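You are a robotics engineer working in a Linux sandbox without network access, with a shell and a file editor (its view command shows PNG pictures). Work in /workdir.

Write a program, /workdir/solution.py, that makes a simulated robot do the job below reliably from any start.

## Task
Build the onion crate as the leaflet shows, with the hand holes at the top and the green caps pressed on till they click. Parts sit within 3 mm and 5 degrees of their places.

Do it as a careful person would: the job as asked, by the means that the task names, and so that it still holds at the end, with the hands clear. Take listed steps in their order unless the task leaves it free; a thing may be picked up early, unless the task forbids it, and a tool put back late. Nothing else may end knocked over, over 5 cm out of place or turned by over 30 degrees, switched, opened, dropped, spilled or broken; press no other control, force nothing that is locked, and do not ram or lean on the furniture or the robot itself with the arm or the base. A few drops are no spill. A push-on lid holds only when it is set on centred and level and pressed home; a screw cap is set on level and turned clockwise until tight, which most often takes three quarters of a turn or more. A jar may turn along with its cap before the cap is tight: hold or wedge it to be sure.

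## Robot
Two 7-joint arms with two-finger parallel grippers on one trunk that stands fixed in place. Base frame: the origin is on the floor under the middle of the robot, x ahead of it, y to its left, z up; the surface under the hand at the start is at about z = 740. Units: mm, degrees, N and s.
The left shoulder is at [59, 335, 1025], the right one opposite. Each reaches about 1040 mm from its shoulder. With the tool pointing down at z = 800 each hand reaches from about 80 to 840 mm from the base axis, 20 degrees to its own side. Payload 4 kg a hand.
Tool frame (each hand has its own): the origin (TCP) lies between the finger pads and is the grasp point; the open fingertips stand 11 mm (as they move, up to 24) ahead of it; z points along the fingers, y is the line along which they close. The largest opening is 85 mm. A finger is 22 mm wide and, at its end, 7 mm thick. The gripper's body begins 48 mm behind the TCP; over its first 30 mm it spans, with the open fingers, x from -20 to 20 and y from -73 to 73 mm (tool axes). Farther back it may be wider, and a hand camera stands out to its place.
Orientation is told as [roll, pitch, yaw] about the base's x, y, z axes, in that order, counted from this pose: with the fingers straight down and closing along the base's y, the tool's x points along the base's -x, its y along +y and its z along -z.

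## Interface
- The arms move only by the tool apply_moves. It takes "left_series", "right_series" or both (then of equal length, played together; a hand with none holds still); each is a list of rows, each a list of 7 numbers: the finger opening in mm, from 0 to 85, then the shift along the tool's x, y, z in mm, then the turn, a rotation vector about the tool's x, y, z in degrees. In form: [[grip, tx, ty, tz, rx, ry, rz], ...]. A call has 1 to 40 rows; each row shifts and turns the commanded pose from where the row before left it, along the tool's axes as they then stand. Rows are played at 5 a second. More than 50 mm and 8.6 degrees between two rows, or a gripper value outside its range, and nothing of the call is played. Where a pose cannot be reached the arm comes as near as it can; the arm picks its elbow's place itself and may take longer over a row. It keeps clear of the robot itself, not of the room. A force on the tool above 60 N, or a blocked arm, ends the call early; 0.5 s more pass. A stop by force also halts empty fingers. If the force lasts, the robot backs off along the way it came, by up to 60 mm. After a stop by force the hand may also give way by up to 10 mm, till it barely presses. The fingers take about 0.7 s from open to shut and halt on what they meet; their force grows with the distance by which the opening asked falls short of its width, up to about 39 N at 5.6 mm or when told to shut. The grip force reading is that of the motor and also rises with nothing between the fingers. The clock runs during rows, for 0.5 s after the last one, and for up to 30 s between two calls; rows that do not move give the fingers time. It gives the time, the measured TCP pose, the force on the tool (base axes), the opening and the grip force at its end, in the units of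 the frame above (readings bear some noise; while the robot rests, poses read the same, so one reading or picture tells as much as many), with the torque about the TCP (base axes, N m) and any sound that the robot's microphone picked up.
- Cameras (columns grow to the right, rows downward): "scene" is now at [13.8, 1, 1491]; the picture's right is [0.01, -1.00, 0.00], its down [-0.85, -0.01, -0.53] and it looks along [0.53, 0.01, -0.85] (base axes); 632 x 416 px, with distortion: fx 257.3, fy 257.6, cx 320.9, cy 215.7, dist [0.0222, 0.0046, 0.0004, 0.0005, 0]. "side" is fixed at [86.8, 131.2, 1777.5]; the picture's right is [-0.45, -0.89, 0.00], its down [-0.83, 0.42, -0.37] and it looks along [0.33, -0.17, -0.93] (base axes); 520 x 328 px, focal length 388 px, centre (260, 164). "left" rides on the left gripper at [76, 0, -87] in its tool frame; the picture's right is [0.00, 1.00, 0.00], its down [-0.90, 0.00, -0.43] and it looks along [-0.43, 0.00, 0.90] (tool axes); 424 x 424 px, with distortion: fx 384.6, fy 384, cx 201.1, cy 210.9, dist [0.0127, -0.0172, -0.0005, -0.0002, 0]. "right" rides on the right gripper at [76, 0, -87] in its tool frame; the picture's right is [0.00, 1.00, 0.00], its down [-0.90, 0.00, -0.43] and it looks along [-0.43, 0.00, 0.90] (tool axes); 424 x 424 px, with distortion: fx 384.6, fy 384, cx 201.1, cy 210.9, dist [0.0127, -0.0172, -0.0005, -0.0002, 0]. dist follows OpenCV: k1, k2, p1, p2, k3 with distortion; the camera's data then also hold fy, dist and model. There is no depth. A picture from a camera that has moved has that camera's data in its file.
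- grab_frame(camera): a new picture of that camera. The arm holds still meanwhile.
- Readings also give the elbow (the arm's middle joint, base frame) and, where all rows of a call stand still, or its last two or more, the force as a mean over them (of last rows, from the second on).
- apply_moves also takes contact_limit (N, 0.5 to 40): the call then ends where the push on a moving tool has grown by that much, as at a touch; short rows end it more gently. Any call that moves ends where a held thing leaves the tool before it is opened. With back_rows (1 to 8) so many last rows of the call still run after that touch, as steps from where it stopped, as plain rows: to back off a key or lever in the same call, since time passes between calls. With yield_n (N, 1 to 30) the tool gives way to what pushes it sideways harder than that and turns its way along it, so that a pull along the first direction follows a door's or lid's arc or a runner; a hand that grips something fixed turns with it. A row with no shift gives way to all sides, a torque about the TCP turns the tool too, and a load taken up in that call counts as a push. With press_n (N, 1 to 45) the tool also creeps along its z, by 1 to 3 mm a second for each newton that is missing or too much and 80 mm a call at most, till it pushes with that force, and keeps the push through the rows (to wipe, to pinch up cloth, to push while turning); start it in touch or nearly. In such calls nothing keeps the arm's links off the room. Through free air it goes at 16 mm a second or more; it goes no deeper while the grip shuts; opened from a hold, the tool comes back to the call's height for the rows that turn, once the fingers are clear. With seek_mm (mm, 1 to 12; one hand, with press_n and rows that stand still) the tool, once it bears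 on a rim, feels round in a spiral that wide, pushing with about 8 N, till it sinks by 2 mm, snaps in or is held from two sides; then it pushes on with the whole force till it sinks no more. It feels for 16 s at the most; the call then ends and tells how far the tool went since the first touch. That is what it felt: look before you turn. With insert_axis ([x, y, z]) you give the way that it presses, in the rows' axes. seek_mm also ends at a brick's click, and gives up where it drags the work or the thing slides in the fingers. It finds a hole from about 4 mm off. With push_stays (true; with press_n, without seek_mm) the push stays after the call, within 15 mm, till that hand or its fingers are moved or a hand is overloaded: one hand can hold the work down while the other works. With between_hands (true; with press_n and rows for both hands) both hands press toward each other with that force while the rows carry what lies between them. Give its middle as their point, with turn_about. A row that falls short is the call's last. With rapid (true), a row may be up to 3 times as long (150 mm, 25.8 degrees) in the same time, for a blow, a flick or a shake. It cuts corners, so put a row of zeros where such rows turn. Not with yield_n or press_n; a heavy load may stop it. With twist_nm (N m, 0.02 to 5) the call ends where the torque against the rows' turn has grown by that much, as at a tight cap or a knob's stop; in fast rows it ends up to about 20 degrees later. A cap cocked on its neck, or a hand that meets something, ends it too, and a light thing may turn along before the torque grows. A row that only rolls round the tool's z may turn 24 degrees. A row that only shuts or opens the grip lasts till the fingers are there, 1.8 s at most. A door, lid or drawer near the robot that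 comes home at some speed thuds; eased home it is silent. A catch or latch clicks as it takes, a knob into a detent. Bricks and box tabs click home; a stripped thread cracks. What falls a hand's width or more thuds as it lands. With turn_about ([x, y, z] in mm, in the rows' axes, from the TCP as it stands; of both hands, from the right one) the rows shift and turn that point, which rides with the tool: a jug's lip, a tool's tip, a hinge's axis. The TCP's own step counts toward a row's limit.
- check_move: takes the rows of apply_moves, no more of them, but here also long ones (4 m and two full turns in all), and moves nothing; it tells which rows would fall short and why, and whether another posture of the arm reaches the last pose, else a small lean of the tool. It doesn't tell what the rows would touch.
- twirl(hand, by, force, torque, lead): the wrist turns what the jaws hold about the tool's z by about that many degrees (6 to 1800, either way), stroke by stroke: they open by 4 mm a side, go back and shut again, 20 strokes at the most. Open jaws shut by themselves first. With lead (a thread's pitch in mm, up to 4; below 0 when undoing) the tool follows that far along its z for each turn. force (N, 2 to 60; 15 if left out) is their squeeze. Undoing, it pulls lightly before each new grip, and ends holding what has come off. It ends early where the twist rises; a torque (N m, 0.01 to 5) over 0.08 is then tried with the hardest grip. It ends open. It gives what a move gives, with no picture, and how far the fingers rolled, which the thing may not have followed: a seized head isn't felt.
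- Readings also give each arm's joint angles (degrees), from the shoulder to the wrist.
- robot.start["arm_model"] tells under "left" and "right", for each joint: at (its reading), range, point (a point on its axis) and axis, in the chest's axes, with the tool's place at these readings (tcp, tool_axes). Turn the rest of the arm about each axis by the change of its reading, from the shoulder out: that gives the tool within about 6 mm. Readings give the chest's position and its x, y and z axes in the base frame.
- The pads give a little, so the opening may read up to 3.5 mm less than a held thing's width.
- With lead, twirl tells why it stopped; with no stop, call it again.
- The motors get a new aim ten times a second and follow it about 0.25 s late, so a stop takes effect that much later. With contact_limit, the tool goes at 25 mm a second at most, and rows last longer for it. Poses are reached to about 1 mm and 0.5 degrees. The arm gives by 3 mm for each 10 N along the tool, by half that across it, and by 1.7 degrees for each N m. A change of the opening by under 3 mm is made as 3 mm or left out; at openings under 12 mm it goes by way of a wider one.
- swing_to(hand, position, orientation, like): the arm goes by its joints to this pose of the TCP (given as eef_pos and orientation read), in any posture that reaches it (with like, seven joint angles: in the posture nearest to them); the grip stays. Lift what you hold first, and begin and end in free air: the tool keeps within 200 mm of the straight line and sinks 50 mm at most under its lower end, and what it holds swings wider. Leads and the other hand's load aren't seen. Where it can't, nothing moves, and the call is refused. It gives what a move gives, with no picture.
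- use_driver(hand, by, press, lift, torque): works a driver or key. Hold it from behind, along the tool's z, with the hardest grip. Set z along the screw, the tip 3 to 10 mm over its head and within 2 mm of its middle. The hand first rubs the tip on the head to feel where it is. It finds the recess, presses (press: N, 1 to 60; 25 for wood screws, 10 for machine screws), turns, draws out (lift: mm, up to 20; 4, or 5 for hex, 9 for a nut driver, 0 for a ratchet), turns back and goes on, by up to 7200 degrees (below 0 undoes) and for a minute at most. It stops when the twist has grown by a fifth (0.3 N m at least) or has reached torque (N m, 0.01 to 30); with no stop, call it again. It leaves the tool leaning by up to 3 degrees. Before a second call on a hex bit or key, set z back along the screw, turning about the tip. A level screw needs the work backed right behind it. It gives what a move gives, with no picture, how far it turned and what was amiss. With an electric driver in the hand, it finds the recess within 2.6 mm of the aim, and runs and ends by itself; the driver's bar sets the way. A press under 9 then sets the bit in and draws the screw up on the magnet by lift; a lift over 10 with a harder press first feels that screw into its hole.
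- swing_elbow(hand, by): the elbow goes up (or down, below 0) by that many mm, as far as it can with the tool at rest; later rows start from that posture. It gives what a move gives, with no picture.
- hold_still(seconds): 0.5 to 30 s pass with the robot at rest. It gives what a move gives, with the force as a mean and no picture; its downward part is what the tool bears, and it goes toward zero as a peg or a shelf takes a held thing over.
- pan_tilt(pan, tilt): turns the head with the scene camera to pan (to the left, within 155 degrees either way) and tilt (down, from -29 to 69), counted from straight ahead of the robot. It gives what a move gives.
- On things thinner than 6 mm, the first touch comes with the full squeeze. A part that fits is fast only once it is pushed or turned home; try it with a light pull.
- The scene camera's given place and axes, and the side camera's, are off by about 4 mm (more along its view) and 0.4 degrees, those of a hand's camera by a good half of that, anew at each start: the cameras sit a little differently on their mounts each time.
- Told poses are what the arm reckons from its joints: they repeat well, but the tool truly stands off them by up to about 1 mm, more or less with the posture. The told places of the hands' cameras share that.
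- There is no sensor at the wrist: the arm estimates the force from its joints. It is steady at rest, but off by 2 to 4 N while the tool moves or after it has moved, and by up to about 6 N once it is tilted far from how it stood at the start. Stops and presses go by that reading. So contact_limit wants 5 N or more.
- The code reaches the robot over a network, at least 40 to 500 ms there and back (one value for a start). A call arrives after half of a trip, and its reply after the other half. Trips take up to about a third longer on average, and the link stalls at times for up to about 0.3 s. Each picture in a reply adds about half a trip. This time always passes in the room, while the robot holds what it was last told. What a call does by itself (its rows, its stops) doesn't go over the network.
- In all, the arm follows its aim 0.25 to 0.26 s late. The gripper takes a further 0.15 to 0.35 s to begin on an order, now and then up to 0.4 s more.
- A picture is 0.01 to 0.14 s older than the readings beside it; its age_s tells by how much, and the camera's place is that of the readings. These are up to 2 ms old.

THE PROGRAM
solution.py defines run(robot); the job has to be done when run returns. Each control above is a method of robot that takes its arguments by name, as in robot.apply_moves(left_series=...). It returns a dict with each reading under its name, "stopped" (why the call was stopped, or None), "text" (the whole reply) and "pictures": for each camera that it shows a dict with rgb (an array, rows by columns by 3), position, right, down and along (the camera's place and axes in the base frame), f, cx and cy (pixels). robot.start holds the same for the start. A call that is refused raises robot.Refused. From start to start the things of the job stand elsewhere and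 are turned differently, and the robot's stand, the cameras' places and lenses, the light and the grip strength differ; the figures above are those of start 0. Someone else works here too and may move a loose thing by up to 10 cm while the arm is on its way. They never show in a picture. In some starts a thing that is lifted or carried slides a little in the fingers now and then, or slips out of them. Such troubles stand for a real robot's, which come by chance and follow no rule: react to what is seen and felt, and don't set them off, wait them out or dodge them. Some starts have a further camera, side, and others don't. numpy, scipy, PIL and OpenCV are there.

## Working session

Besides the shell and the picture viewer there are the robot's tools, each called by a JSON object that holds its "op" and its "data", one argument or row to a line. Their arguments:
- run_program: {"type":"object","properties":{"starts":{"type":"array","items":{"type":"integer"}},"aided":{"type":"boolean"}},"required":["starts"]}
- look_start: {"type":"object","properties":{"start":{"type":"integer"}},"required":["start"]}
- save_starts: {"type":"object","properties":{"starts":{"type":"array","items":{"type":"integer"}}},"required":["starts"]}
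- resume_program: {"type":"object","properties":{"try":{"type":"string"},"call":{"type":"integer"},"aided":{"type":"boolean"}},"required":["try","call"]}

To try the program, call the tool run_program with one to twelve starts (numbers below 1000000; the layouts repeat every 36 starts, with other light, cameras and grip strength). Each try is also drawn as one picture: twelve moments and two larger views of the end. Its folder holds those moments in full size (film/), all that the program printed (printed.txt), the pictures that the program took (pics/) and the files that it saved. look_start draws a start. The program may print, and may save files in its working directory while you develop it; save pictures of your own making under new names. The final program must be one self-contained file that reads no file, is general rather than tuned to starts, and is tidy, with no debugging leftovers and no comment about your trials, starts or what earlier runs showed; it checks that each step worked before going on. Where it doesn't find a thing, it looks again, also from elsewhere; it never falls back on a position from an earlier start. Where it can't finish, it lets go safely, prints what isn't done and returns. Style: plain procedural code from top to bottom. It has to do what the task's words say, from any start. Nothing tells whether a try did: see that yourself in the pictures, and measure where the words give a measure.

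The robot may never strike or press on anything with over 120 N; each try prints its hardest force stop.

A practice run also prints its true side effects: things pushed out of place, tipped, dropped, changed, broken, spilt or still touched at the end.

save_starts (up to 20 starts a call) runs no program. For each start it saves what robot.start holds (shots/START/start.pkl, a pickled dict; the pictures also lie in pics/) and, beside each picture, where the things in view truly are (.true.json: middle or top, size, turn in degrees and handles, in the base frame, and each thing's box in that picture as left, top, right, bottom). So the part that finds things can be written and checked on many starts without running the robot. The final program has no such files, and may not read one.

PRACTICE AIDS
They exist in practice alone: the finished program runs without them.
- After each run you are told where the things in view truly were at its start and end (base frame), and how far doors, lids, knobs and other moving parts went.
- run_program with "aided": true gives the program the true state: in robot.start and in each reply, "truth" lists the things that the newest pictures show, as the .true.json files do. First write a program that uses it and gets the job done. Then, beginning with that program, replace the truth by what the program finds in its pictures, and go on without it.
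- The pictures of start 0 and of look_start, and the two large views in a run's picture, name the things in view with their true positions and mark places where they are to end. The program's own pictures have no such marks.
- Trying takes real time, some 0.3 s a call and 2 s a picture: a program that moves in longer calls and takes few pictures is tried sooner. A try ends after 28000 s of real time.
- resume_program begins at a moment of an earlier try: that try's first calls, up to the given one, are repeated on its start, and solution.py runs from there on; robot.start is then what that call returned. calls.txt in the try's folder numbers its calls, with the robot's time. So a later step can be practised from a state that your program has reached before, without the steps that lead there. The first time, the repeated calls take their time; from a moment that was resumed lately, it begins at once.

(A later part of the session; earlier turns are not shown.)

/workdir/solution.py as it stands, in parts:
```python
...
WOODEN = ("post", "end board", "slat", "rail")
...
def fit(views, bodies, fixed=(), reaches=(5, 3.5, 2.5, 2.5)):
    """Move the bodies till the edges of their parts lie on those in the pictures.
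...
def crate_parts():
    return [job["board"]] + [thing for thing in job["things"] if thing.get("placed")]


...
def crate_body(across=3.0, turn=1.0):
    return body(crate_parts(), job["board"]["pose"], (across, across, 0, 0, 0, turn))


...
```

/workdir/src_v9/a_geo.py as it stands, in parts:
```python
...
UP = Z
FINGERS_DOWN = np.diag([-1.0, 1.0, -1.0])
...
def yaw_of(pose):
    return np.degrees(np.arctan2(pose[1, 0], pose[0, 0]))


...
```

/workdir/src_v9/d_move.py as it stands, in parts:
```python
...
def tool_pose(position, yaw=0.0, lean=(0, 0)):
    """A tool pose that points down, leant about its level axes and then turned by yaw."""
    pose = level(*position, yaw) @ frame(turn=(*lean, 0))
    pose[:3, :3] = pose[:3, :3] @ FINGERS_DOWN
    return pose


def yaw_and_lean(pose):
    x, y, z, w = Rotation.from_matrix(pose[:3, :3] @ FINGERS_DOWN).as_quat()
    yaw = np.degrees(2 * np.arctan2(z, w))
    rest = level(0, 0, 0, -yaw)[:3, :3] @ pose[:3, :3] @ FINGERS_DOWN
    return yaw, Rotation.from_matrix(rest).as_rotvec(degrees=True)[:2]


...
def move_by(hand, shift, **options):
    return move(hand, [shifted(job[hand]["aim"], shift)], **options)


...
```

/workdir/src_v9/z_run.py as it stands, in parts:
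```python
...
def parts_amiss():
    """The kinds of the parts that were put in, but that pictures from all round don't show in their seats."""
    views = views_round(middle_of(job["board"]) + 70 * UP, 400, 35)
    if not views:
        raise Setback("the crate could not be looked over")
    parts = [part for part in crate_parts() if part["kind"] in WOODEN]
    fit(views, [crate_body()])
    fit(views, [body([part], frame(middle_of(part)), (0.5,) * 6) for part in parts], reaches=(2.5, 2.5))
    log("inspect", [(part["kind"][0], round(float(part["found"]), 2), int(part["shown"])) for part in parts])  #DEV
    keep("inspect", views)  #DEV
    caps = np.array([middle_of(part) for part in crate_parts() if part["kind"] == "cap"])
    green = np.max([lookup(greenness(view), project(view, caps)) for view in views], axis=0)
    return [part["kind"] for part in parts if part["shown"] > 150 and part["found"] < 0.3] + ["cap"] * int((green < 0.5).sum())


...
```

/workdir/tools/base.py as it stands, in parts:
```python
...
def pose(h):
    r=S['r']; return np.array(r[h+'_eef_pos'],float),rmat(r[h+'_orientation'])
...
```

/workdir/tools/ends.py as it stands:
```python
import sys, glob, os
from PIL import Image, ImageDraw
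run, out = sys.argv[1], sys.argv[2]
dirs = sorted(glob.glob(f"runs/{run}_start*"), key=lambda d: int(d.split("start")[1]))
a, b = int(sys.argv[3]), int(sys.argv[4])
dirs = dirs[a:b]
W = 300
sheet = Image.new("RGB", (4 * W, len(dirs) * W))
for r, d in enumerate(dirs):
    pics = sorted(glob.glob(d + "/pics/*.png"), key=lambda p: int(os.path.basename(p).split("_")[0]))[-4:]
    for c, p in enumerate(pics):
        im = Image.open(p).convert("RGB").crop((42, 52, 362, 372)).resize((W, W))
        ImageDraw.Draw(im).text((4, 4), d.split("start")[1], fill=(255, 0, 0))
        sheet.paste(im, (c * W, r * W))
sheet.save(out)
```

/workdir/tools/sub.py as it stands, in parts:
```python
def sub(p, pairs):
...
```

{"op": "run_program", "data": {
  "starts": [120,121,122,123,124,125,126,127,128,129,130,131],
  "aided": false
}}

```text
start 120: the program ran to its end; ended at 1058 s after 665 calls; force stops 0; side effects: none; picture: runs/035_start120/film.png
truly, at the start (base frame, mm): bottom board middle [481.0, 67.0, 749.0], turned -4.0 degrees; slat middle [310.0, 370.0, 765.0], turned -90.0 degrees; slat middle [348.0, 370.0, 765.0], turned -90.0 degrees; slat middle [386.0, 370.0, 765.0], turned -90.0 degrees; slat middle [424.0, 370.0, 765.0], turned -90.0 degrees; slat middle [462.0, 370.0, 765.0], turned -90.0 degrees; slat middle [500.0, 370.0, 765.0], turned -90.0 degrees; top rail middle [532.0, 370.0, 761.0], turned -90.0 degrees; top rail middle [580.0, 370.0, 761.0], turned -90.0 degrees; corner post middle [410.0, -114.0, 820.0], turned -90.0 degrees; corner post middle [410.0, -178.0, 820.0], turned -90.0 degrees; corner post middle [410.0, -242.0, 820.0], turned -90.0 degrees; corner post middle [410.0, -306.0, 820.0], turned -90.0 degrees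; end board middle [490.0, -210.0, 799.0], turned -90.0 degrees; end board middle [555.0, -210.0, 799.0], turned -90.0 degrees; ball cap middle [336.0, -93.0, 759.0], turned 135.0 degrees
truly, at the end (base frame, mm): bottom board middle [482.0, 67.0, 749.0], turned -4.0 degrees; slat middle [478.0, 1.0, 843.0], turned 176.0 degrees; slat middle [478.0, 2.0, 809.0], turned 176.0 degrees; slat middle [486.0, 132.0, 809.0], turned -4.0 degrees; slat middle [478.0, 2.0, 775.0], turned 176.0 degrees; slat middle [486.0, 132.0, 775.0], turned -4.0 degrees; slat middle [486.0, 132.0, 843.0], turned -4.0 degrees; top rail middle [478.0, 1.0, 866.0], turned 176.0 degrees; top rail middle [485.0, 132.0, 866.0], turned -3.0 degrees; corner post middle [381.0, 138.0, 812.0], turned -94.0 degrees; corner post middle [591.0, 125.0, 812.0], turned 177.0 degrees; corner post middle [582.0, -5.0, 812.0], turned 87.0 degrees; corner post middle [373.0, 8.0, 812.0], turned -3.0 degrees; end board middle [587.0, 60.0, 809.0], turned 86.0 degrees; end board middle [377.0, 73.0, 809.0], turned 86.0 degrees; ball cap middle [591.0, 125.0, 883.0], turned 18.0 degrees
The crate is built.

start 121: the program ran to its end; ended at 967 s after 658 calls; force stops 0; side effects: none; picture: runs/035_start121/film.png
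truly, at the start (base frame, mm): bottom board middle [648.0, 81.0, 749.0], turned -75.0 degrees; slat middle [464.0, 411.0, 765.0], turned -94.0 degrees; slat middle [501.0, 408.0, 765.0], turned -94.0 degrees; slat middle [539.0, 405.0, 765.0], turned -94.0 degrees; slat middle [577.0, 403.0, 765.0], turned -94.0 degrees; slat middle [615.0, 400.0, 765.0], turned -94.0 degrees; slat middle [653.0, 397.0, 765.0], turned -94.0 degrees; top rail middle [685.0, 394.0, 761.0], turned -94.0 degrees; top rail middle [733.0, 390.0, 761.0], turned -94.0 degrees; corner post middle [549.0, -124.0, 820.0], turned -88.0 degrees; corner post middle [551.0, -188.0, 820.0], turned -88.0 degrees; corner post middle [553.0, -252.0, 820.0], turned -88.0 degrees; corner post middle [555.0, -316.0, 820.0], turned -88.0 degrees; end board middle [632.0, -218.0, 799.0], turned -88.0 degrees; end board middle [697.0, -216.0, 799.0], turned -88.0 degrees; ball cap middle [466.0, -57.0, 751.0], turned 61.0 degrees
truly, at the end (base frame, mm): bottom board middle [572.0, 68.0, 749.0], turned -80.0 degrees; slat middle [508.0, 57.0, 843.0], turned -80.0 degrees; slat middle [508.0, 57.0, 809.0], turned -80.0 degrees; slat middle [636.0, 79.0, 775.0], turned 100.0 degrees; slat middle [636.0, 79.0, 809.0], turned 100.0 degrees; slat middle [508.0, 57.0, 775.0], turned -80.0 degrees; slat middle [636.0, 79.0, 843.0], turned 100.0 degrees; top rail middle [508.0, 56.0, 866.0], turned -80.0 degrees; top rail middle [637.0, 79.0, 866.0], turned 100.0 degrees; corner post middle [618.0, 183.0, 812.0], turned -170.0 degrees; corner post middle [654.0, -24.0, 812.0], turned 99.0 degrees; corner post middle [526.0, -47.0, 812.0], turned 9.0 degrees; corner post middle [490.0, 160.0, 812.0], turned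 -80.0 degrees; end board middle [590.0, -36.0, 809.0], turned 10.0 degrees; end board middle [554.0, 171.0, 809.0], turned -170.0 degrees; ball cap middle [618.0, 183.0, 883.0], turned 132.0 degrees
The crate is built.

start 122: the program ran to its end; ended at 1009 s after 684 calls; force stops 0; side effects: none; picture: runs/035_start122/film.png
truly, at the start (base frame, mm): bottom board middle [529.0, -11.0, 749.0], turned 2.0 degrees; slat middle [360.0, 320.0, 765.0], turned -90.0 degrees; slat middle [398.0, 320.0, 765.0], turned -90.0 degrees; slat middle [436.0, 320.0, 765.0], turned -90.0 degrees; slat middle [474.0, 320.0, 765.0], turned -90.0 degrees; slat middle [512.0, 320.0, 765.0], turned -90.0 degrees; slat middle [550.0, 320.0, 765.0], turned -90.0 degrees; top rail middle [582.0, 320.0, 761.0], turned -90.0 degrees; top rail middle [630.0, 320.0, 761.0], turned -90.0 degrees; corner post middle [460.0, -164.0, 820.0], turned -90.0 degrees; corner post middle [460.0, -228.0, 820.0], turned -90.0 degrees; corner post middle [460.0, -292.0, 820.0], turned -90.0 degrees; corner post middle [460.0, -356.0, 820.0], turned -90.0 degrees; end board middle [540.0, -260.0, 799.0], turned -90.0 degrees; end board middle [605.0, -260.0, 799.0], turned -90.0 degrees; ball cap middle [508.0, -160.0, 759.0], turned 142.0 degrees
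truly, at the end (base frame, mm): bottom board middle [529.0, -11.0, 749.0], turned 3.0 degrees; slat middle [527.0, 54.0, 843.0], turned -177.0 degrees; slat middle [532.0, -76.0, 809.0], turned -177.0 degrees; slat middle [527.0, 54.0, 809.0], turned 3.0 degrees; slat middle [532.0, -76.0, 775.0], turned -177.0 degrees; slat middle [526.0, 54.0, 775.0], turned -177.0 degrees; slat middle [532.0, -76.0, 843.0], turned -177.0 degrees; top rail middle [526.0, 55.0, 866.0], turned 3.0 degrees; top rail middle [531.0, -76.0, 866.0], turned -177.0 degrees; corner post middle [637.0, -71.0, 812.0], turned 92.0 degrees; corner post middle [421.0, 49.0, 812.0], turned -88.0 degrees; corner post middle [427.0, -81.0, 812.0], turned 2.0 degrees; corner post middle [631.0, 59.0, 812.0], turned -176.0 degrees; end board middle [424.0, -15.0, 809.0], turned 93.0 degrees; end board middle [634.0, -6.0, 809.0], turned -88.0 degrees; ball cap middle [637.0, -71.0, 883.0], turned -73.0 degrees
Setback: the cap is not where it was
Not done: slat

start 123: the program ran to its end; ended at 1229 s after 800 calls; force stops 0; side effects: none; picture: runs/035_start123/film.png
truly, at the start (base frame, mm): bottom board middle [535.0, -20.0, 749.0], turned -90.0 degrees; slat middle [360.0, 270.0, 765.0], turned -90.0 degrees; slat middle [398.0, 270.0, 765.0], turned -90.0 degrees; slat middle [436.0, 270.0, 765.0], turned -90.0 degrees; slat middle [474.0, 270.0, 765.0], turned -90.0 degrees; slat middle [512.0, 270.0, 765.0], turned -90.0 degrees; slat middle [550.0, 270.0, 765.0], turned -90.0 degrees; top rail middle [582.0, 270.0, 761.0], turned -90.0 degrees; top rail middle [630.0, 270.0, 761.0], turned -90.0 degrees; corner post middle [460.0, -209.0, 820.0],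 turned -89.0 degrees; corner post middle [461.0, -273.0, 820.0], turned -89.0 degrees; corner post middle [463.0, -337.0, 820.0], turned -89.0 degrees; corner post middle [465.0, -401.0, 820.0], turned -89.0 degrees; end board middle [542.0, -303.0, 799.0], turned -89.0 degrees; end board middle [607.0, -301.0, 799.0], turned -89.0 degrees; ball cap middle [506.0, -253.0, 759.0], turned 11.0 degrees
truly, at the end (base frame, mm): bottom board middle [535.0, -20.0, 749.0], turned -90.0 degrees; slat middle [470.0, -20.0, 843.0], turned 90.0 degrees; slat middle [600.0, -20.0, 809.0], turned 90.0 degrees; slat middle [470.0, -20.0, 809.0], turned -90.0 degrees; slat middle [600.0, -20.0, 775.0], turned 90.0 degrees; slat middle [470.0, -20.0, 775.0], turned -90.0 degrees; slat middle [600.0, -20.0, 843.0], turned 90.0 degrees; top rail middle [600.0, -20.0, 866.0], turned 90.0 degrees; top rail middle [470.0, -19.0, 866.0], turned -90.0 degrees; corner post middle [600.0, -125.0, 812.0], turned 90.0 degrees; corner post middle [600.0, 85.0, 812.0], turned -180.0 degrees; corner post middle [470.0, -125.0, 812.0], turned -1.0 degrees; corner post middle [470.0, 85.0, 812.0], turned -90.0 degrees; end board middle [536.0, 85.0, 809.0], turned 180.0 degrees; end board middle [535.0, -125.0, 809.0], turned 0.0 degrees; ball cap middle [600.0, 85.0, 883.0], turned -160.0 degrees
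Setback: the end board slipped from the fingers
Setback: the end board slipped from the fingers
Setback: the cap cannot be put in as it sits in the fingers
The crate is built.

start 124: the program ran to its end; ended at 1175 s after 685 calls; force stops 0; side effects: none; picture: runs/035_start124/film.png
truly, at the start (base frame, mm): bottom board middle [622.0, -77.0, 749.0], turned -93.0 degrees; slat middle [410.0, 220.0, 765.0], turned -90.0 degrees; slat middle [448.0, 220.0, 765.0], turned -90.0 degrees; slat middle [486.0, 220.0, 765.0], turned -90.0 degrees; slat middle [524.0, 220.0, 765.0], turned -90.0 degrees; slat middle [562.0, 220.0, 765.0], turned -90.0 degrees; slat middle [600.0, 220.0, 765.0], turned -90.0 degrees; top rail middle [632.0, 220.0, 761.0], turned -90.0 degrees; top rail middle [680.0, 220.0, 761.0], turned -90.0 degrees; corner post middle [510.0, -264.0, 820.0], turned -90.0 degrees; corner post middle [510.0, -328.0, 820.0], turned -90.0 degrees; corner post middle [510.0, -392.0, 820.0], turned -90.0 degrees; corner post middle [510.0, -456.0, 820.0], turned -90.0 degrees; end board middle [590.0, -360.0, 799.0], turned -90.0 degrees; end board middle [655.0, -360.0, 799.0], turned -90.0 degrees; ball cap middle [460.0, -266.0, 759.0], turned 146.0 degrees
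truly, at the end (base frame, mm): bottom board middle [514.0, -73.0, 749.0], turned -98.0 degrees; slat middle [578.0, -82.0, 809.0], turned 82.0 degrees; slat middle [450.0, -64.0, 843.0], turned -98.0 degrees; slat middle [450.0, -64.0, 809.0], turned -98.0 degrees; slat middle [578.0, -82.0, 775.0], turned -98.0 degrees; slat middle [450.0, -64.0, 775.0], turned -98.0 degrees; slat middle [579.0, -82.0, 843.0], turned 82.0 degrees; top rail middle [578.0, -82.0, 866.0], turned -98.0 degrees; top rail middle [450.0, -64.0, 866.0], turned -97.0 degrees; corner post middle [564.0, -186.0, 812.0], turned 82.0 degrees; corner post middle [592.0, 22.0, 812.0], turned 172.0 degrees; corner post middle [464.0, 40.0, 812.0], turned -98.0 degrees; corner post middle [435.0, -169.0, 812.0], turned -8.0 degrees; end board middle [499.0, -177.0, 809.0], turned -7.0 degrees; end board middle [528.0, 31.0, 809.0], turned 172.0 degrees; ball cap middle [592.0, 22.0, 883.0], turned -135.0 degrees
The crate is built.

start 125: the program ran to its end; ended at 973 s after 659 calls; force stops 0; side effects: none; picture: runs/035_start125/film.png
truly, at the start (base frame, mm): bottom board middle [493.0, 133.0, 749.0], turned -86.0 degrees; slat middle [310.0, 420.0, 765.0], turned -90.0 degrees; slat middle [348.0, 420.0, 765.0], turned -90.0 degrees; slat middle [386.0, 420.0, 765.0], turned -90.0 degrees; slat middle [424.0, 420.0, 765.0], turned -90.0 degrees; slat middle [462.0, 420.0, 765.0], turned -90.0 degrees; slat middle [500.0, 420.0, 765.0], turned -90.0 degrees; top rail middle [532.0, 420.0, 761.0], turned -90.0 degrees; top rail middle [580.0, 420.0, 761.0], turned -90.0 degrees; corner post middle [410.0, -64.0, 820.0], turned -90.0 degrees; corner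 post middle [410.0, -128.0, 820.0], turned -90.0 degrees; corner post middle [410.0, -192.0, 820.0], turned -90.0 degrees; corner post middle [410.0, -256.0, 820.0], turned -90.0 degrees; end board middle [490.0, -160.0, 799.0], turned -90.0 degrees; end board middle [555.0, -160.0, 799.0], turned -90.0 degrees; ball cap middle [481.0, -35.0, 759.0], turned -112.0 degrees
truly, at the end (base frame, mm): bottom board middle [493.0, 132.0, 749.0], turned -86.0 degrees; slat middle [558.0, 137.0, 843.0], turned -86.0 degrees; slat middle [558.0, 137.0, 809.0], turned 94.0 degrees; slat middle [429.0, 129.0, 809.0], turned -86.0 degrees; slat middle [558.0, 137.0, 775.0], turned 94.0 degrees; slat middle [429.0, 128.0, 775.0], turned -86.0 degrees; slat middle [429.0, 129.0, 843.0], turned -86.0 degrees; top rail middle [558.0, 136.0, 866.0], turned 94.0 degrees; top rail middle [428.0, 128.0, 866.0], turned -86.0 degrees; corner post middle [551.0, 242.0, 812.0], turned -177.0 degrees; corner post middle [422.0, 233.0, 812.0], turned -86.0 degrees; corner post middle [565.0, 32.0, 812.0], turned 93.0 degrees; corner post middle [435.0, 23.0, 812.0], turned 3.0 degrees; end board middle [501.0, 28.0, 809.0], turned 4.0 degrees; end board middle [487.0, 237.0, 809.0], turned -176.0 degrees; ball cap middle [551.0, 242.0, 883.0], turned 176.0 degrees
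The crate is built.

start 126: the program ran to its end; ended at 1413 s after 896 calls; force stops 0; side effects: none; picture: runs/035_start126/film.png
truly, at the start (base frame, mm): bottom board middle [549.0, 34.0, 749.0], turned -86.0 degrees; slat middle [360.0, 320.0, 765.0], turned -90.0 degrees; slat middle [398.0, 320.0, 765.0], turned -90.0 degrees; slat middle [436.0, 320.0, 765.0], turned -90.0 degrees; slat middle [474.0, 320.0, 765.0], turned -90.0 degrees; slat middle [512.0, 320.0, 765.0], turned -90.0 degrees; slat middle [550.0, 320.0, 765.0], turned -90.0 degrees; top rail middle [582.0, 320.0, 761.0], turned -90.0 degrees; top rail middle [630.0, 320.0, 761.0], turned -90.0 degrees; corner post middle [460.0, -164.0, 820.0], turned -90.0 degrees; corner post middle [460.0, -228.0, 820.0], turned -90.0 degrees; corner post middle [460.0, -292.0, 820.0], turned -90.0 degrees; corner post middle [460.0, -356.0, 820.0], turned -90.0 degrees; end board middle [540.0, -260.0, 799.0], turned -90.0 degrees; end board middle [605.0, -260.0, 799.0], turned -90.0 degrees; ball cap middle [507.0, -201.0, 759.0], turned 56.0 degrees
truly, at the end (base frame, mm): bottom board middle [549.0, 34.0, 749.0], turned -86.0 degrees; slat middle [485.0, 29.0, 843.0], turned 94.0 degrees; slat middle [484.0, 29.0, 809.0], turned 94.0 degrees; slat middle [614.0, 39.0, 809.0], turned 94.0 degrees; slat middle [614.0, 39.0, 775.0], turned -86.0 degrees; slat middle [484.0, 29.0, 775.0], turned 94.0 degrees; slat middle [614.0, 39.0, 843.0], turned 94.0 degrees; top rail middle [484.0, 29.0, 866.0], turned -86.0 degrees; top rail middle [614.0, 39.0, 866.0], turned 94.0 degrees; corner post middle [492.0, -75.0, 812.0], turned 4.0 degrees; corner post middle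 [622.0, -66.0, 812.0], turned 94.0 degrees; corner post middle [606.0, 144.0, 812.0], turned -177.0 degrees; corner post middle [476.0, 134.0, 812.0], turned -85.0 degrees; end board middle [542.0, 139.0, 809.0], turned 4.0 degrees; end board middle [557.0, -70.0, 809.0], turned 4.0 degrees; ball cap middle [476.0, 134.0, 883.0], turned -35.0 degrees
Setback: the slat slipped from the fingers
Setback: the slat cannot be put in as it sits in the fingers
Setback: the cap slipped from the fingers
Setback: the cap slipped from the fingers
The crate is built.

start 127: the program ran to its end; ended at 971 s after 668 calls; force stops 0; side effects: none; picture: runs/035_start127/film.png
truly, at the start (base frame, mm): bottom board middle [469.0, -17.0, 749.0], turned -94.0 degrees; slat middle [260.0, 270.0, 765.0], turned -90.0 degrees; slat middle [298.0, 270.0, 765.0], turned -90.0 degrees; slat middle [336.0, 270.0, 765.0], turned -90.0 degrees; slat middle [374.0, 270.0, 765.0], turned -90.0 degrees; slat middle [412.0, 270.0, 765.0], turned -90.0 degrees; slat middle [450.0, 270.0, 765.0], turned -90.0 degrees; top rail middle [482.0, 270.0, 761.0], turned -90.0 degrees; top rail middle [530.0, 270.0, 761.0], turned -90.0 degrees; corner post middle [360.0, -214.0, 820.0], turned -90.0 degrees; corner post middle [360.0, -278.0, 820.0], turned -90.0 degrees; corner post middle [360.0, -342.0, 820.0], turned -90.0 degrees; corner post middle [360.0, -406.0, 820.0], turned -90.0 degrees; end board middle [440.0, -310.0, 799.0], turned -90.0 degrees; end board middle [505.0, -310.0, 799.0], turned -90.0 degrees; ball cap middle [232.0, -225.0, 759.0], turned 87.0 degrees
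truly, at the end (base frame, mm): bottom board middle [469.0, -17.0, 749.0], turned -94.0 degrees; slat middle [404.0, -13.0, 843.0], turned -94.0 degrees; slat middle [534.0, -21.0, 809.0], turned -94.0 degrees; slat middle [404.0, -13.0, 809.0], turned -94.0 degrees; slat middle [534.0, -22.0, 775.0], turned -94.0 degrees; slat middle [404.0, -13.0, 775.0], turned 86.0 degrees; slat middle [534.0, -21.0, 843.0], turned 86.0 degrees; top rail middle [533.0, -21.0, 866.0], turned 86.0 degrees; top rail middle [404.0, -13.0, 866.0], turned -94.0 degrees; corner post middle [397.0, -118.0, 812.0], turned -4.0 degrees; corner post middle [527.0, -126.0, 812.0], turned 86.0 degrees; corner post middle [411.0, 92.0, 812.0], turned -93.0 degrees; corner post middle [541.0, 83.0, 812.0], turned 176.0 degrees; end board middle [461.0, -122.0, 809.0], turned -3.0 degrees; end board middle [476.0, 87.0, 809.0], turned 177.0 degrees; ball cap middle [541.0, 83.0, 883.0], turned 144.0 degrees
The crate is built.

start 128: the program ran to its end; ended at 1052 s after 640 calls; force stops 0; side effects: none; picture: runs/035_start128/film.png
truly, at the start (base frame, mm): bottom board middle [591.0, -7.0, 749.0], turned -89.0 degrees; slat middle [413.0, 277.0, 765.0], turned -81.0 degrees; slat middle [450.0, 282.0, 765.0], turned -81.0 degrees; slat middle [488.0, 288.0, 765.0], turned -81.0 degrees; slat middle [526.0, 293.0, 765.0], turned -81.0 degrees; slat middle [563.0, 299.0, 765.0], turned -81.0 degrees; slat middle [601.0, 305.0, 765.0], turned -81.0 degrees; top rail middle [632.0, 309.0, 761.0], turned -81.0 degrees; top rail middle [680.0, 317.0, 761.0], turned -81.0 degrees; corner post middle [522.0, -221.0, 820.0], turned -95.0 degrees; corner post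 middle [516.0, -284.0, 820.0], turned -95.0 degrees; corner post middle [510.0, -348.0, 820.0], turned -95.0 degrees; corner post middle [505.0, -412.0, 820.0], turned -95.0 degrees; end board middle [593.0, -323.0, 799.0], turned -95.0 degrees; end board middle [658.0, -329.0, 799.0], turned -95.0 degrees; ball cap middle [474.0, -267.0, 759.0], turned 173.0 degrees
truly, at the end (base frame, mm): bottom board middle [558.0, 0.0, 749.0], turned -92.0 degrees; slat middle [623.0, -3.0, 809.0], turned 88.0 degrees; slat middle [494.0, 3.0, 843.0], turned -92.0 degrees; slat middle [494.0, 3.0, 809.0], turned 88.0 degrees; slat middle [494.0, 3.0, 775.0], turned 88.0 degrees; slat middle [623.0, -3.0, 775.0], turned -92.0 degrees; slat middle [623.0, -3.0, 843.0], turned -92.0 degrees; top rail middle [493.0, 3.0, 866.0], turned -92.0 degrees; top rail middle [624.0, -3.0, 866.0], turned -92.0 degrees; corner post middle [489.0, -102.0, 812.0], turned -2.0 degrees; corner post middle [619.0, -108.0, 812.0], turned 88.0 degrees; corner post middle [627.0, 102.0, 812.0], turned 177.0 degrees; corner post middle [497.0, 108.0, 812.0], turned -92.0 degrees; end board middle [555.0, -105.0, 809.0], turned -2.0 degrees; end board middle [563.0, 105.0, 809.0], turned 177.0 degrees; ball cap middle [627.0, 102.0, 883.0], turned -14.0 degrees
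The crate is built.

start 129: the program ran to its end; ended at 1018 s after 676 calls; force stops 0; side effects: none; picture: runs/035_start129/film.png
truly, at the start (base frame, mm): bottom board middle [488.0, 107.0, 749.0], turned 170.0 degrees; slat middle [310.0, 370.0, 765.0], turned -90.0 degrees; slat middle [348.0, 370.0, 765.0], turned -90.0 degrees; slat middle [386.0, 370.0, 765.0], turned -90.0 degrees; slat middle [424.0, 370.0, 765.0], turned -90.0 degrees; slat middle [462.0, 370.0, 765.0], turned -90.0 degrees; slat middle [500.0, 370.0, 765.0], turned -90.0 degrees; top rail middle [532.0, 370.0, 761.0], turned -90.0 degrees; top rail middle [580.0, 370.0, 761.0], turned -90.0 degrees; corner post middle [399.0, -113.0, 820.0], turned -90.0 degrees; corner post middle [399.0, -177.0, 820.0], turned -90.0 degrees; corner post middle [399.0, -241.0, 820.0], turned -90.0 degrees; corner post middle [399.0, -305.0, 820.0], turned -90.0 degrees; end board middle [479.0, -209.0, 799.0], turned -90.0 degrees; end board middle [544.0, -209.0, 799.0], turned -90.0 degrees; ball cap middle [447.0, -146.0, 759.0], turned 179.0 degrees
truly, at the end (base frame, mm): bottom board middle [488.0, 107.0, 749.0], turned 170.0 degrees; slat middle [476.0, 42.0, 843.0], turned -10.0 degrees; slat middle [476.0, 42.0, 809.0], turned -10.0 degrees; slat middle [499.0, 171.0, 809.0], turned -10.0 degrees; slat middle [476.0, 43.0, 775.0], turned 170.0 degrees; slat middle [499.0, 171.0, 775.0], turned -10.0 degrees; slat middle [499.0, 171.0, 843.0], turned -10.0 degrees; top rail middle [476.0, 42.0, 866.0], turned -10.0 degrees; top rail middle [498.0, 170.0, 866.0], turned -10.0 degrees; corner post middle [396.0, 189.0, 812.0], turned -99.0 degrees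; corner post middle [373.0, 61.0, 812.0], turned -9.0 degrees; corner post middle [602.0, 153.0, 812.0], turned 170.0 degrees; corner post middle [580.0, 24.0, 812.0], turned 79.0 degrees; end board middle [591.0, 89.0, 809.0], turned 80.0 degrees; end board middle [384.0, 125.0, 809.0], turned 80.0 degrees; ball cap middle [602.0, 153.0, 883.0], turned -13.0 degrees
Setback: the rail slipped from the fingers
The crate is built.

start 130: the program ran to its end; ended at 1087 s after 657 calls; force stops 0; side effects: none; picture: runs/035_start130/film.png
truly, at the start (base frame, mm): bottom board middle [589.0, -4.0, 749.0], turned -85.0 degrees; slat middle [411.0, 287.0, 765.0], turned -85.0 degrees; slat middle [449.0, 290.0, 765.0], turned -85.0 degrees; slat middle [487.0, 293.0, 765.0], turned -85.0 degrees; slat middle [525.0, 296.0, 765.0], turned -85.0 degrees; slat middle [563.0, 299.0, 765.0], turned -85.0 degrees; slat middle [601.0, 302.0, 765.0], turned -85.0 degrees; top rail middle [633.0, 305.0, 761.0], turned -85.0 degrees; top rail middle [680.0, 309.0, 761.0], turned -85.0 degrees; corner post middle [510.0, -214.0, 820.0], turned -90.0 degrees; corner post middle [510.0, -278.0, 820.0], turned -90.0 degrees; corner post middle [510.0, -342.0, 820.0], turned -90.0 degrees; corner post middle [510.0, -406.0, 820.0], turned -90.0 degrees; end board middle [590.0, -310.0, 799.0], turned -90.0 degrees; end board middle [655.0, -310.0, 799.0], turned -90.0 degrees; ball cap middle [401.0, -237.0, 759.0], turned -123.0 degrees
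truly, at the end (base frame, mm): bottom board middle [568.0, 11.0, 749.0], turned -89.0 degrees; slat middle [633.0, 12.0, 809.0], turned 91.0 degrees; slat middle [503.0, 11.0, 843.0], turned -89.0 degrees; slat middle [503.0, 11.0, 809.0], turned -89.0 degrees; slat middle [633.0, 12.0, 775.0], turned 91.0 degrees; slat middle [503.0, 10.0, 775.0], turned 91.0 degrees; slat middle [633.0, 12.0, 843.0], turned 91.0 degrees; top rail middle [634.0, 12.0, 866.0], turned 91.0 degrees; top rail middle [503.0, 11.0, 866.0], turned -90.0 degrees; corner post middle [504.0, -94.0, 812.0], turned 0.0 degrees; corner post middle [501.0, 116.0, 812.0], turned -88.0 degrees; corner post middle [632.0, 117.0, 812.0], turned -180.0 degrees; corner post middle [634.0, -93.0, 812.0], turned 91.0 degrees; end board middle [567.0, 117.0, 809.0], turned 0.0 degrees; end board middle [570.0, -94.0, 809.0], turned 0.0 degrees; ball cap middle [501.0, 116.0, 883.0], turned -60.0 degrees
The crate is built.

start 131: the program ran to its end; ended at 1370 s after 684 calls; force stops 0; side effects: none; picture: runs/035_start131/film.png
truly, at the start (base frame, mm): bottom board middle [498.0, -70.0, 749.0], turned -84.0 degrees; slat middle [310.0, 220.0, 765.0], turned -90.0 degrees; slat middle [348.0, 220.0, 765.0], turned -90.0 degrees; slat middle [386.0, 220.0, 765.0], turned -90.0 degrees; slat middle [424.0, 220.0, 765.0], turned -90.0 degrees; slat middle [462.0, 220.0, 765.0], turned -90.0 degrees; slat middle [500.0, 220.0, 765.0], turned -90.0 degrees; top rail middle [532.0, 220.0, 761.0], turned -90.0 degrees; top rail middle [580.0, 220.0, 761.0], turned -90.0 degrees; corner post middle [411.0, -262.0, 820.0], turned -90.0 degrees; corner post middle [412.0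, -326.0, 820.0], turned -90.0 degrees; corner post middle [412.0, -390.0, 820.0], turned -90.0 degrees; corner post middle [412.0, -454.0, 820.0], turned -90.0 degrees; end board middle [492.0, -358.0, 799.0], turned -90.0 degrees; end board middle [557.0, -357.0, 799.0], turned -90.0 degrees; ball cap middle [456.0, -282.0, 759.0], turned 38.0 degrees
truly, at the end (base frame, mm): bottom board middle [498.0, -70.0, 749.0], turned -84.0 degrees; slat middle [434.0, -76.0, 843.0], turned -85.0 degrees; slat middle [563.0, -63.0, 809.0], turned 95.0 degrees; slat middle [434.0, -76.0, 809.0], turned -85.0 degrees; slat middle [563.0, -64.0, 775.0], turned 96.0 degrees; slat middle [434.0, -76.0, 775.0], turned 96.0 degrees; slat middle [563.0, -63.0, 843.0], turned -84.0 degrees; top rail middle [433.0, -76.0, 866.0], turned -84.0 degrees; top rail middle [564.0, -63.0, 866.0], turned -84.0 degrees; corner post middle [424.0, 28.0, 812.0], turned -84.0 degrees; corner post middle [444.0, -181.0, 812.0], turned 6.0 degrees; corner post middle [553.0, 41.0, 812.0], turned -174.0 degrees; corner post middle [574.0, -168.0, 812.0], turned 95.0 degrees; end board middle [489.0, 35.0, 809.0], turned 6.0 degrees; end board middle [509.0, -175.0, 809.0], turned 6.0 degrees; ball cap middle [553.0, 41.0, 883.0], turned -57.0 degrees
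The crate is built.
```

```bash
cd /workdir && cp solution.py solution_final_v9.py; python3 tools/ends.py 035 view/e035a.png 0 4; python3 tools/ends.py 035 view/e035b.png 4 8; python3 tools/ends.py 035 view/e035c.png 8 12; python3 - <<'EOF'
from PIL import Image
b, c = (Image.open(f"/workdir/view/e035{k}.png").resize((800, 800)) for k in "bc")
s = Image.new("RGB", (1600, 800)); s.paste(b, (0, 0)); s.paste(c, (800, 0)); s.save("/workdir/view/e035bc.png")
EOF
grep -h "inspect" runs/02[4-9]*/log.txt runs/03*/log.txt | python3 -c "
import sys,re,ast
rows=[]
for l in sys.stdin:
    v=ast.literal_eval(l[l.index('['):])
    rows.append(sorted((f,k,s) for k,f,s in v if s>150)[:2])
for r in sorted(rows)[:14]: print(r)
print(len(rows))"
```

```text
[(0.35, 's', 266), (0.7, 'p', 175)]
[(0.41, 's', 172), (0.48, 's', 183)]
[(0.42, 's', 234), (0.73, 's', 210)]
[(0.42, 's', 239), (0.55, 's', 227)]
[(0.42, 's', 262), (0.58, 's', 245)]
[(0.44, 's', 252), (0.61, 's', 273)]
[(0.45, 's', 211), (0.62, 'p', 170)]
[(0.46, 's', 187), (0.62, 's', 178)]
[(0.46, 's', 264), (0.58, 's', 238)]
[(0.5, 's', 208), (0.62, 'p', 164)]
[(0.51, 's', 285), (0.59, 's', 156)]
[(0.53, 's', 181), (0.75, 's', 220)]
[(0.55, 's', 225), (0.75, 'p', 172)]
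[(0.56, 's', 201), (0.86, 's', 255)]
47
```

View /workdir/view/e035a.png

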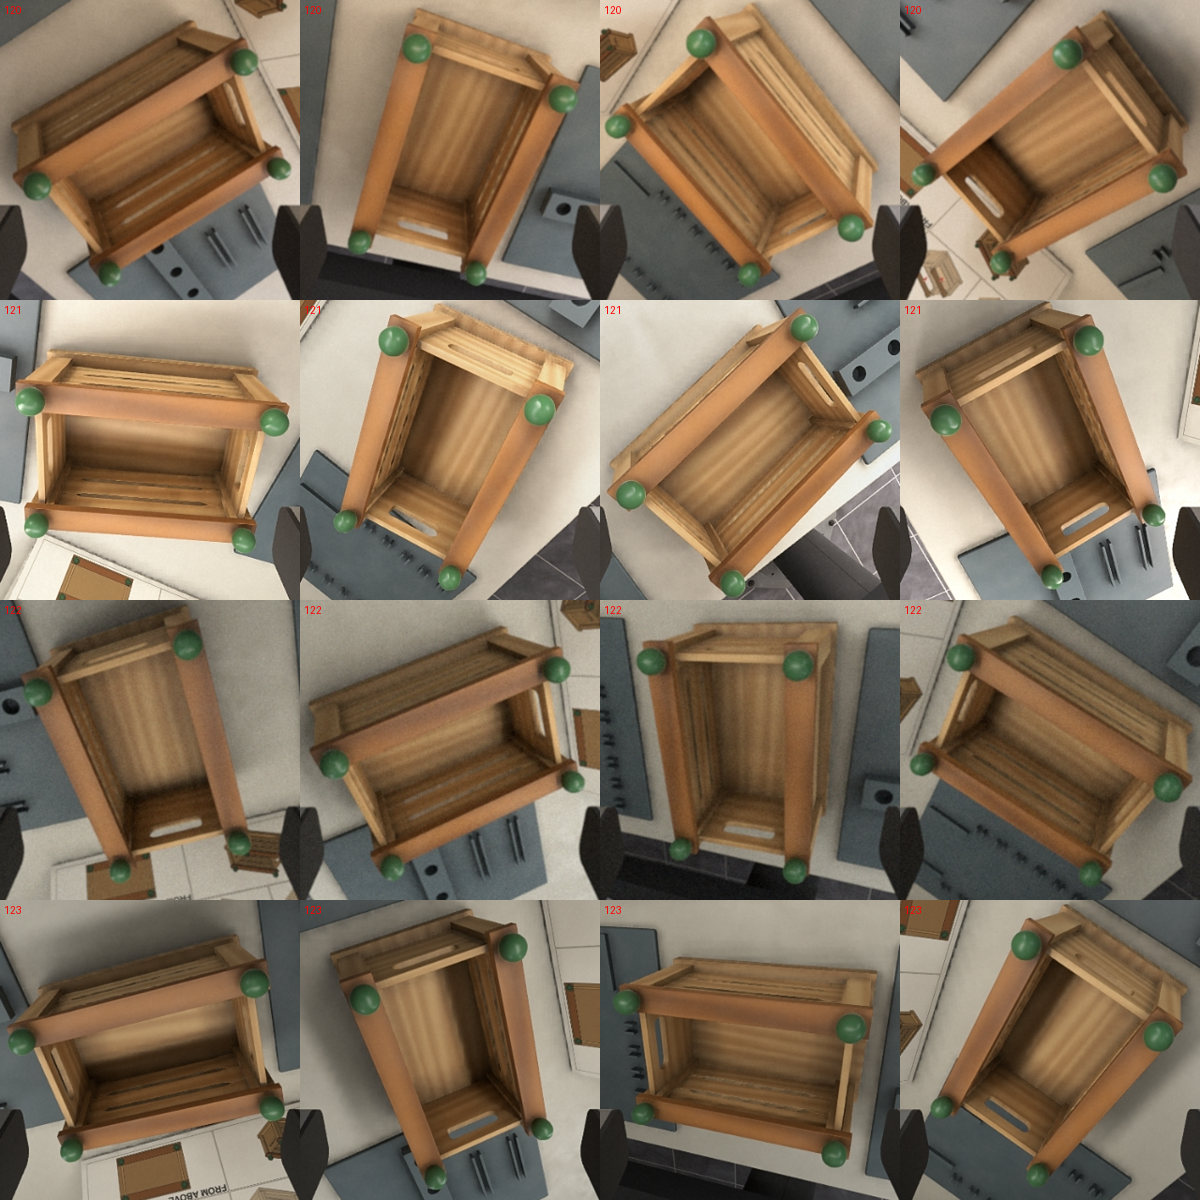

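View /workdir/view/e035bc.png

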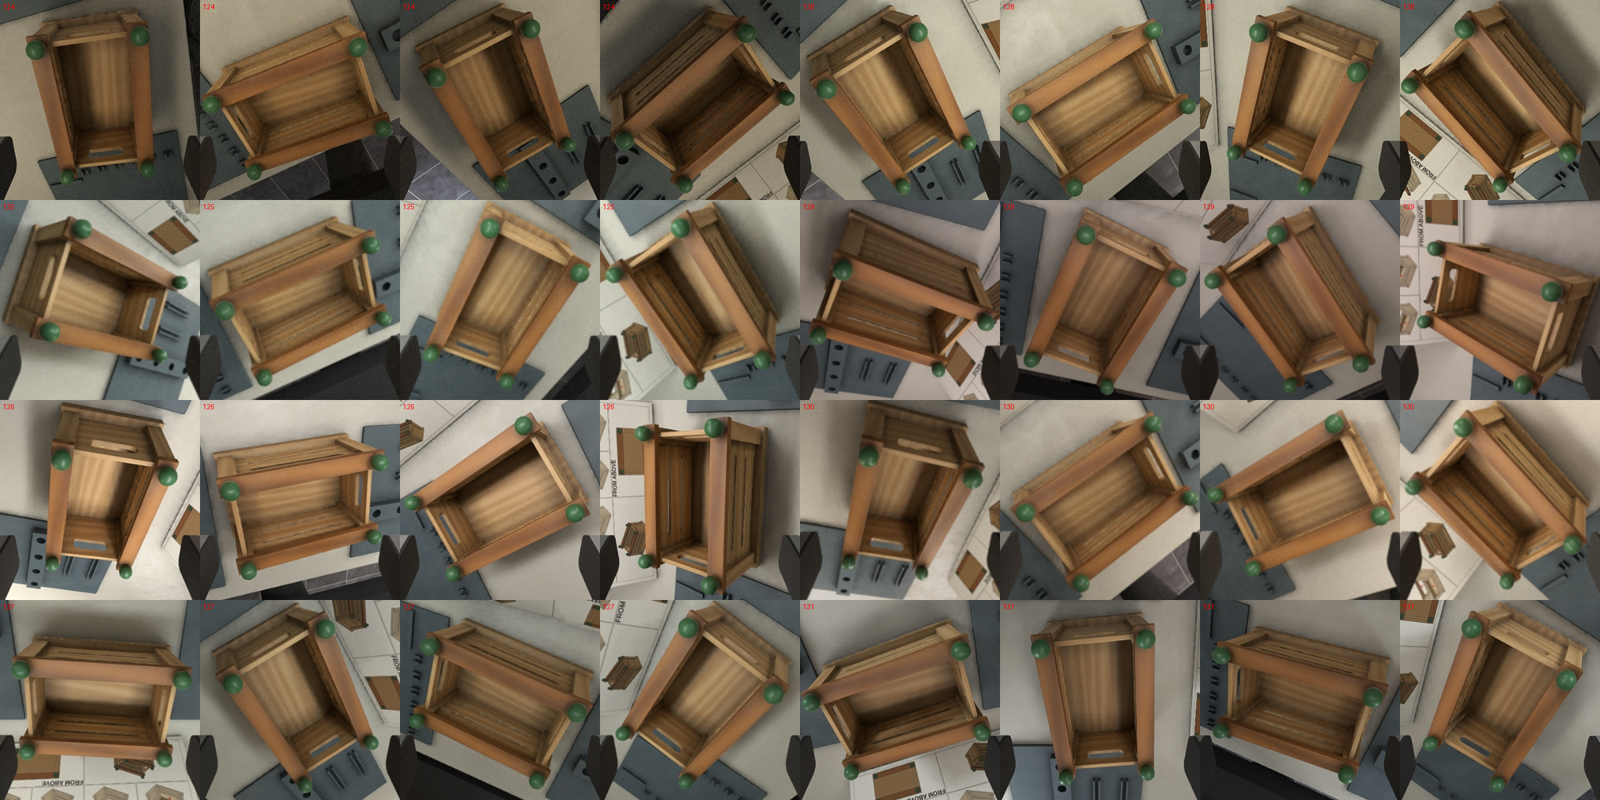

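```bash
cd /workdir && python3 - <<'EOF'
exec(open('tools/sub.py').read())
sub('z_run.py', [
('''    """The kinds of the parts that were put in, but that pictures from all round don't show in their seats."""''',
 '''    """The kinds of the parts that were put in, but that pictures from all round don't show in their seats.
    The slats were each seen home, and are now locked in by the posts and the rails."""'''),
('''    parts = [part for part in crate_parts() if part["kind"] in WOODEN]
    fit(views, [crate_body()])''', '''    parts = [part for part in crate_parts() if part["kind"] in ("post", "end board", "rail")]
    fit(views, [crate_body()])'''),
])
EOF
tools/build.sh final; python3 - <<'EOF'
import ast, re
src = open('/workdir/solution.py').read()
tree = ast.parse(src)
loads = [n.id for n in ast.walk(tree) if isinstance(n, ast.Name) and isinstance(n.ctx, ast.Load)]
for node in tree.body:
    if isinstance(node, ast.FunctionDef):
        if node.name not in loads: print("unused function", node.name)
        used = {n.id for n in ast.walk(node) if isinstance(n, ast.Name) and isinstance(n.ctx, ast.Load)}
        stored = {n.id for n in ast.walk(node) if isinstance(n, ast.Name) and isinstance(n.ctx, ast.Store)}
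        args = {a.arg for a in node.args.args}
        for name in (stored | args) - used - {"_"}: print("unused in", node.name, ":", name)
    elif isinstance(node, ast.Assign):
        for n in ast.walk(node):
            if isinstance(n, ast.Name) and isinstance(n.ctx, ast.Store) and n.id not in loads: print("unused global", n.id)
import builtins
defined = set(dir(builtins)) | {n.id for n in ast.walk(tree) if isinstance(n, ast.Name) and isinstance(n.ctx, ast.Store)} | {n.name for n in ast.walk(tree) if isinstance(n, (ast.FunctionDef, ast.ClassDef, ast.ExceptHandler))} | {a.arg for n in ast.walk(tree) if isinstance(n, ast.arguments) for a in n.args + n.kwonlyargs + [x for x in (n.vararg, n.kwarg) if x]} | {(a.asname or a.name) for n in ast.walk(tree) if isinstance(n, (ast.Import, ast.ImportFrom)) for a in n.names}
print("undefined:", set(loads) - defined)
print([l for l in src.splitlines() if "#" in l and not l.startswith("# ---")])
EOF
grep -h "inspect" runs/02[4-9]*/log.txt runs/03*/log.txt | python3 -c "
import sys,ast
print(sorted(min((f,k,s) for k,f,s in ast.literal_eval(l[l.index('['):]) if s>150 and k!='s') for l in sys.stdin)[:5])"
```

```text
2320 solution.py
unused function yaw_of
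unused in yaw_and_lean : x
unused in yaw_and_lean : y
unused in push_down : arrived
unused in find_lost : attempt
unused in upright_caps : attempt
unused in pressed_on : attempt
unused function run
undefined: set()
['# The turns after which a part has the same outline, but its grooves or its hand hole elsewhere.', '# Where the parts lie ready, in the frame of their mat.']
[(0.57, 'p', 165), (0.58, 'p', 154), (0.58, 'p', 159), (0.6, 'p', 159), (0.6, 'p', 168)]
```

```bash
cd /workdir && grep -n "yaw_of\b" src/*.py | cut -c1-170; grep -n -A7 "^def push_down" src/f_take.py | cut -c1-200; grep -n "reply" src/d_move.py | cut -c1-160
```

```text
src/a_geo.py:68:def yaw_of(pose):
194:def push_down(hand, distance, force):
195-    """Move down till the push has grown by this force, and tell how far the tool truly went."""
196-    before = measured(hand)
197-    arrived = move_by(hand, -UP * distance, stride=5 if distance > 35 else 2, rest=1, contact_limit=force)
198-    log("  push", distance, force, "-" if arrived else "stopped", measured(hand)[:3, 3] - before[:3, 3], job["now"][hand + "_ft_force"])  #DEV
199-    return before[2, 3] - measured(hand)[2, 3]
200-
201-
155:    reply = job["robot"].check_move(**{hand + "_series": rows}) if rows else {}
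156:    if reply.get(hand + " hand would fall short"): log("   check", hand, len(rows), reply.get(hand + " hand would fall short")[:110])  #DEV
157:    return not reply.get(hand + " hand would fall short")
175:        reply = job["now"] = job["robot"].apply_moves(**{hand + "_series": rows[first:first + 40]}, **options)
176:        job["heard"] += str(reply.get("heard", ""))
177:        note_reply(hand)  #DEV
178:        arrived = not reply["stopped"] and not any("out of reach" in key for key in reply)
179:        touched = options and reply["stopped"] and "measured" not in reply["stopped"]
279:    reply = job["robot"].grab_frame(camera=camera)
280:    job["truth"] = reply.get("truth", [])  #DEV
281:    picture = reply["pictures"][camera]
```

```bash
cd /workdir && python3 - <<'EOF'
exec(open('tools/sub.py').read())
sub('a_geo.py', [('''def yaw_of(pose):
    return np.degrees(np.arctan2(pose[1, 0], pose[0, 0]))


''', '')])
sub('f_take.py', [('    arrived = move_by(hand, -UP * distance, stride=5', '    move_by(hand, -UP * distance, stride=5'),
                  ('force, "-" if arrived else "stopped", measured', 'force, measured')])
sub('d_move.py', [('    x, y, z, w = Rotation.from_matrix(pose[:3, :3] @ FINGERS_DOWN).as_quat()', '    z, w = Rotation.from_matrix(pose[:3, :3] @ FINGERS_DOWN).as_quat()[2:]')])
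EOF
tools/build.sh final && diff solution_final_v9.py solution.py; rm -rf src_v10; cp -r src src_v10; cp solution.py solution_final_v10.py
python3 -c "
exec(open('/workdir/solution.py').read())
print(yaw_and_lean(tool_pose((0,0,0), 50, (10,-20))))"; grep -c -E "\blog\(|\bkeep\(|#DEV|checkpoint|resume|\bopen\(|pickle|truth" solution.py
```

```text
2316 solution.py
68,71d67
< def yaw_of(pose):
<     return np.degrees(np.arctan2(pose[1, 0], pose[0, 0]))
< 
< 
731c727
<     x, y, z, w = Rotation.from_matrix(pose[:3, :3] @ FINGERS_DOWN).as_quat()
---
>     z, w = Rotation.from_matrix(pose[:3, :3] @ FINGERS_DOWN).as_quat()[2:]
1363c1359
<     arrived = move_by(hand, -UP * distance, stride=5 if distance > 35 else 2, rest=1, contact_limit=force)
---
>     move_by(hand, -UP * distance, stride=5 if distance > 35 else 2, rest=1, contact_limit=force)
2285c2281,2282
<     """The kinds of the parts that were put in, but that pictures from all round don't show in their seats."""
---
>     """The kinds of the parts that were put in, but that pictures from all round don't show in their seats.
>     The slats were each seen home, and are now locked in by the posts and the rails."""
2289c2286
<     parts = [part for part in crate_parts() if part["kind"] in WOODEN]
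---
>     parts = [part for part in crate_parts() if part["kind"] in ("post", "end board", "rail")]
(np.float64(50.0), array([ 10., -20.]))
0
```

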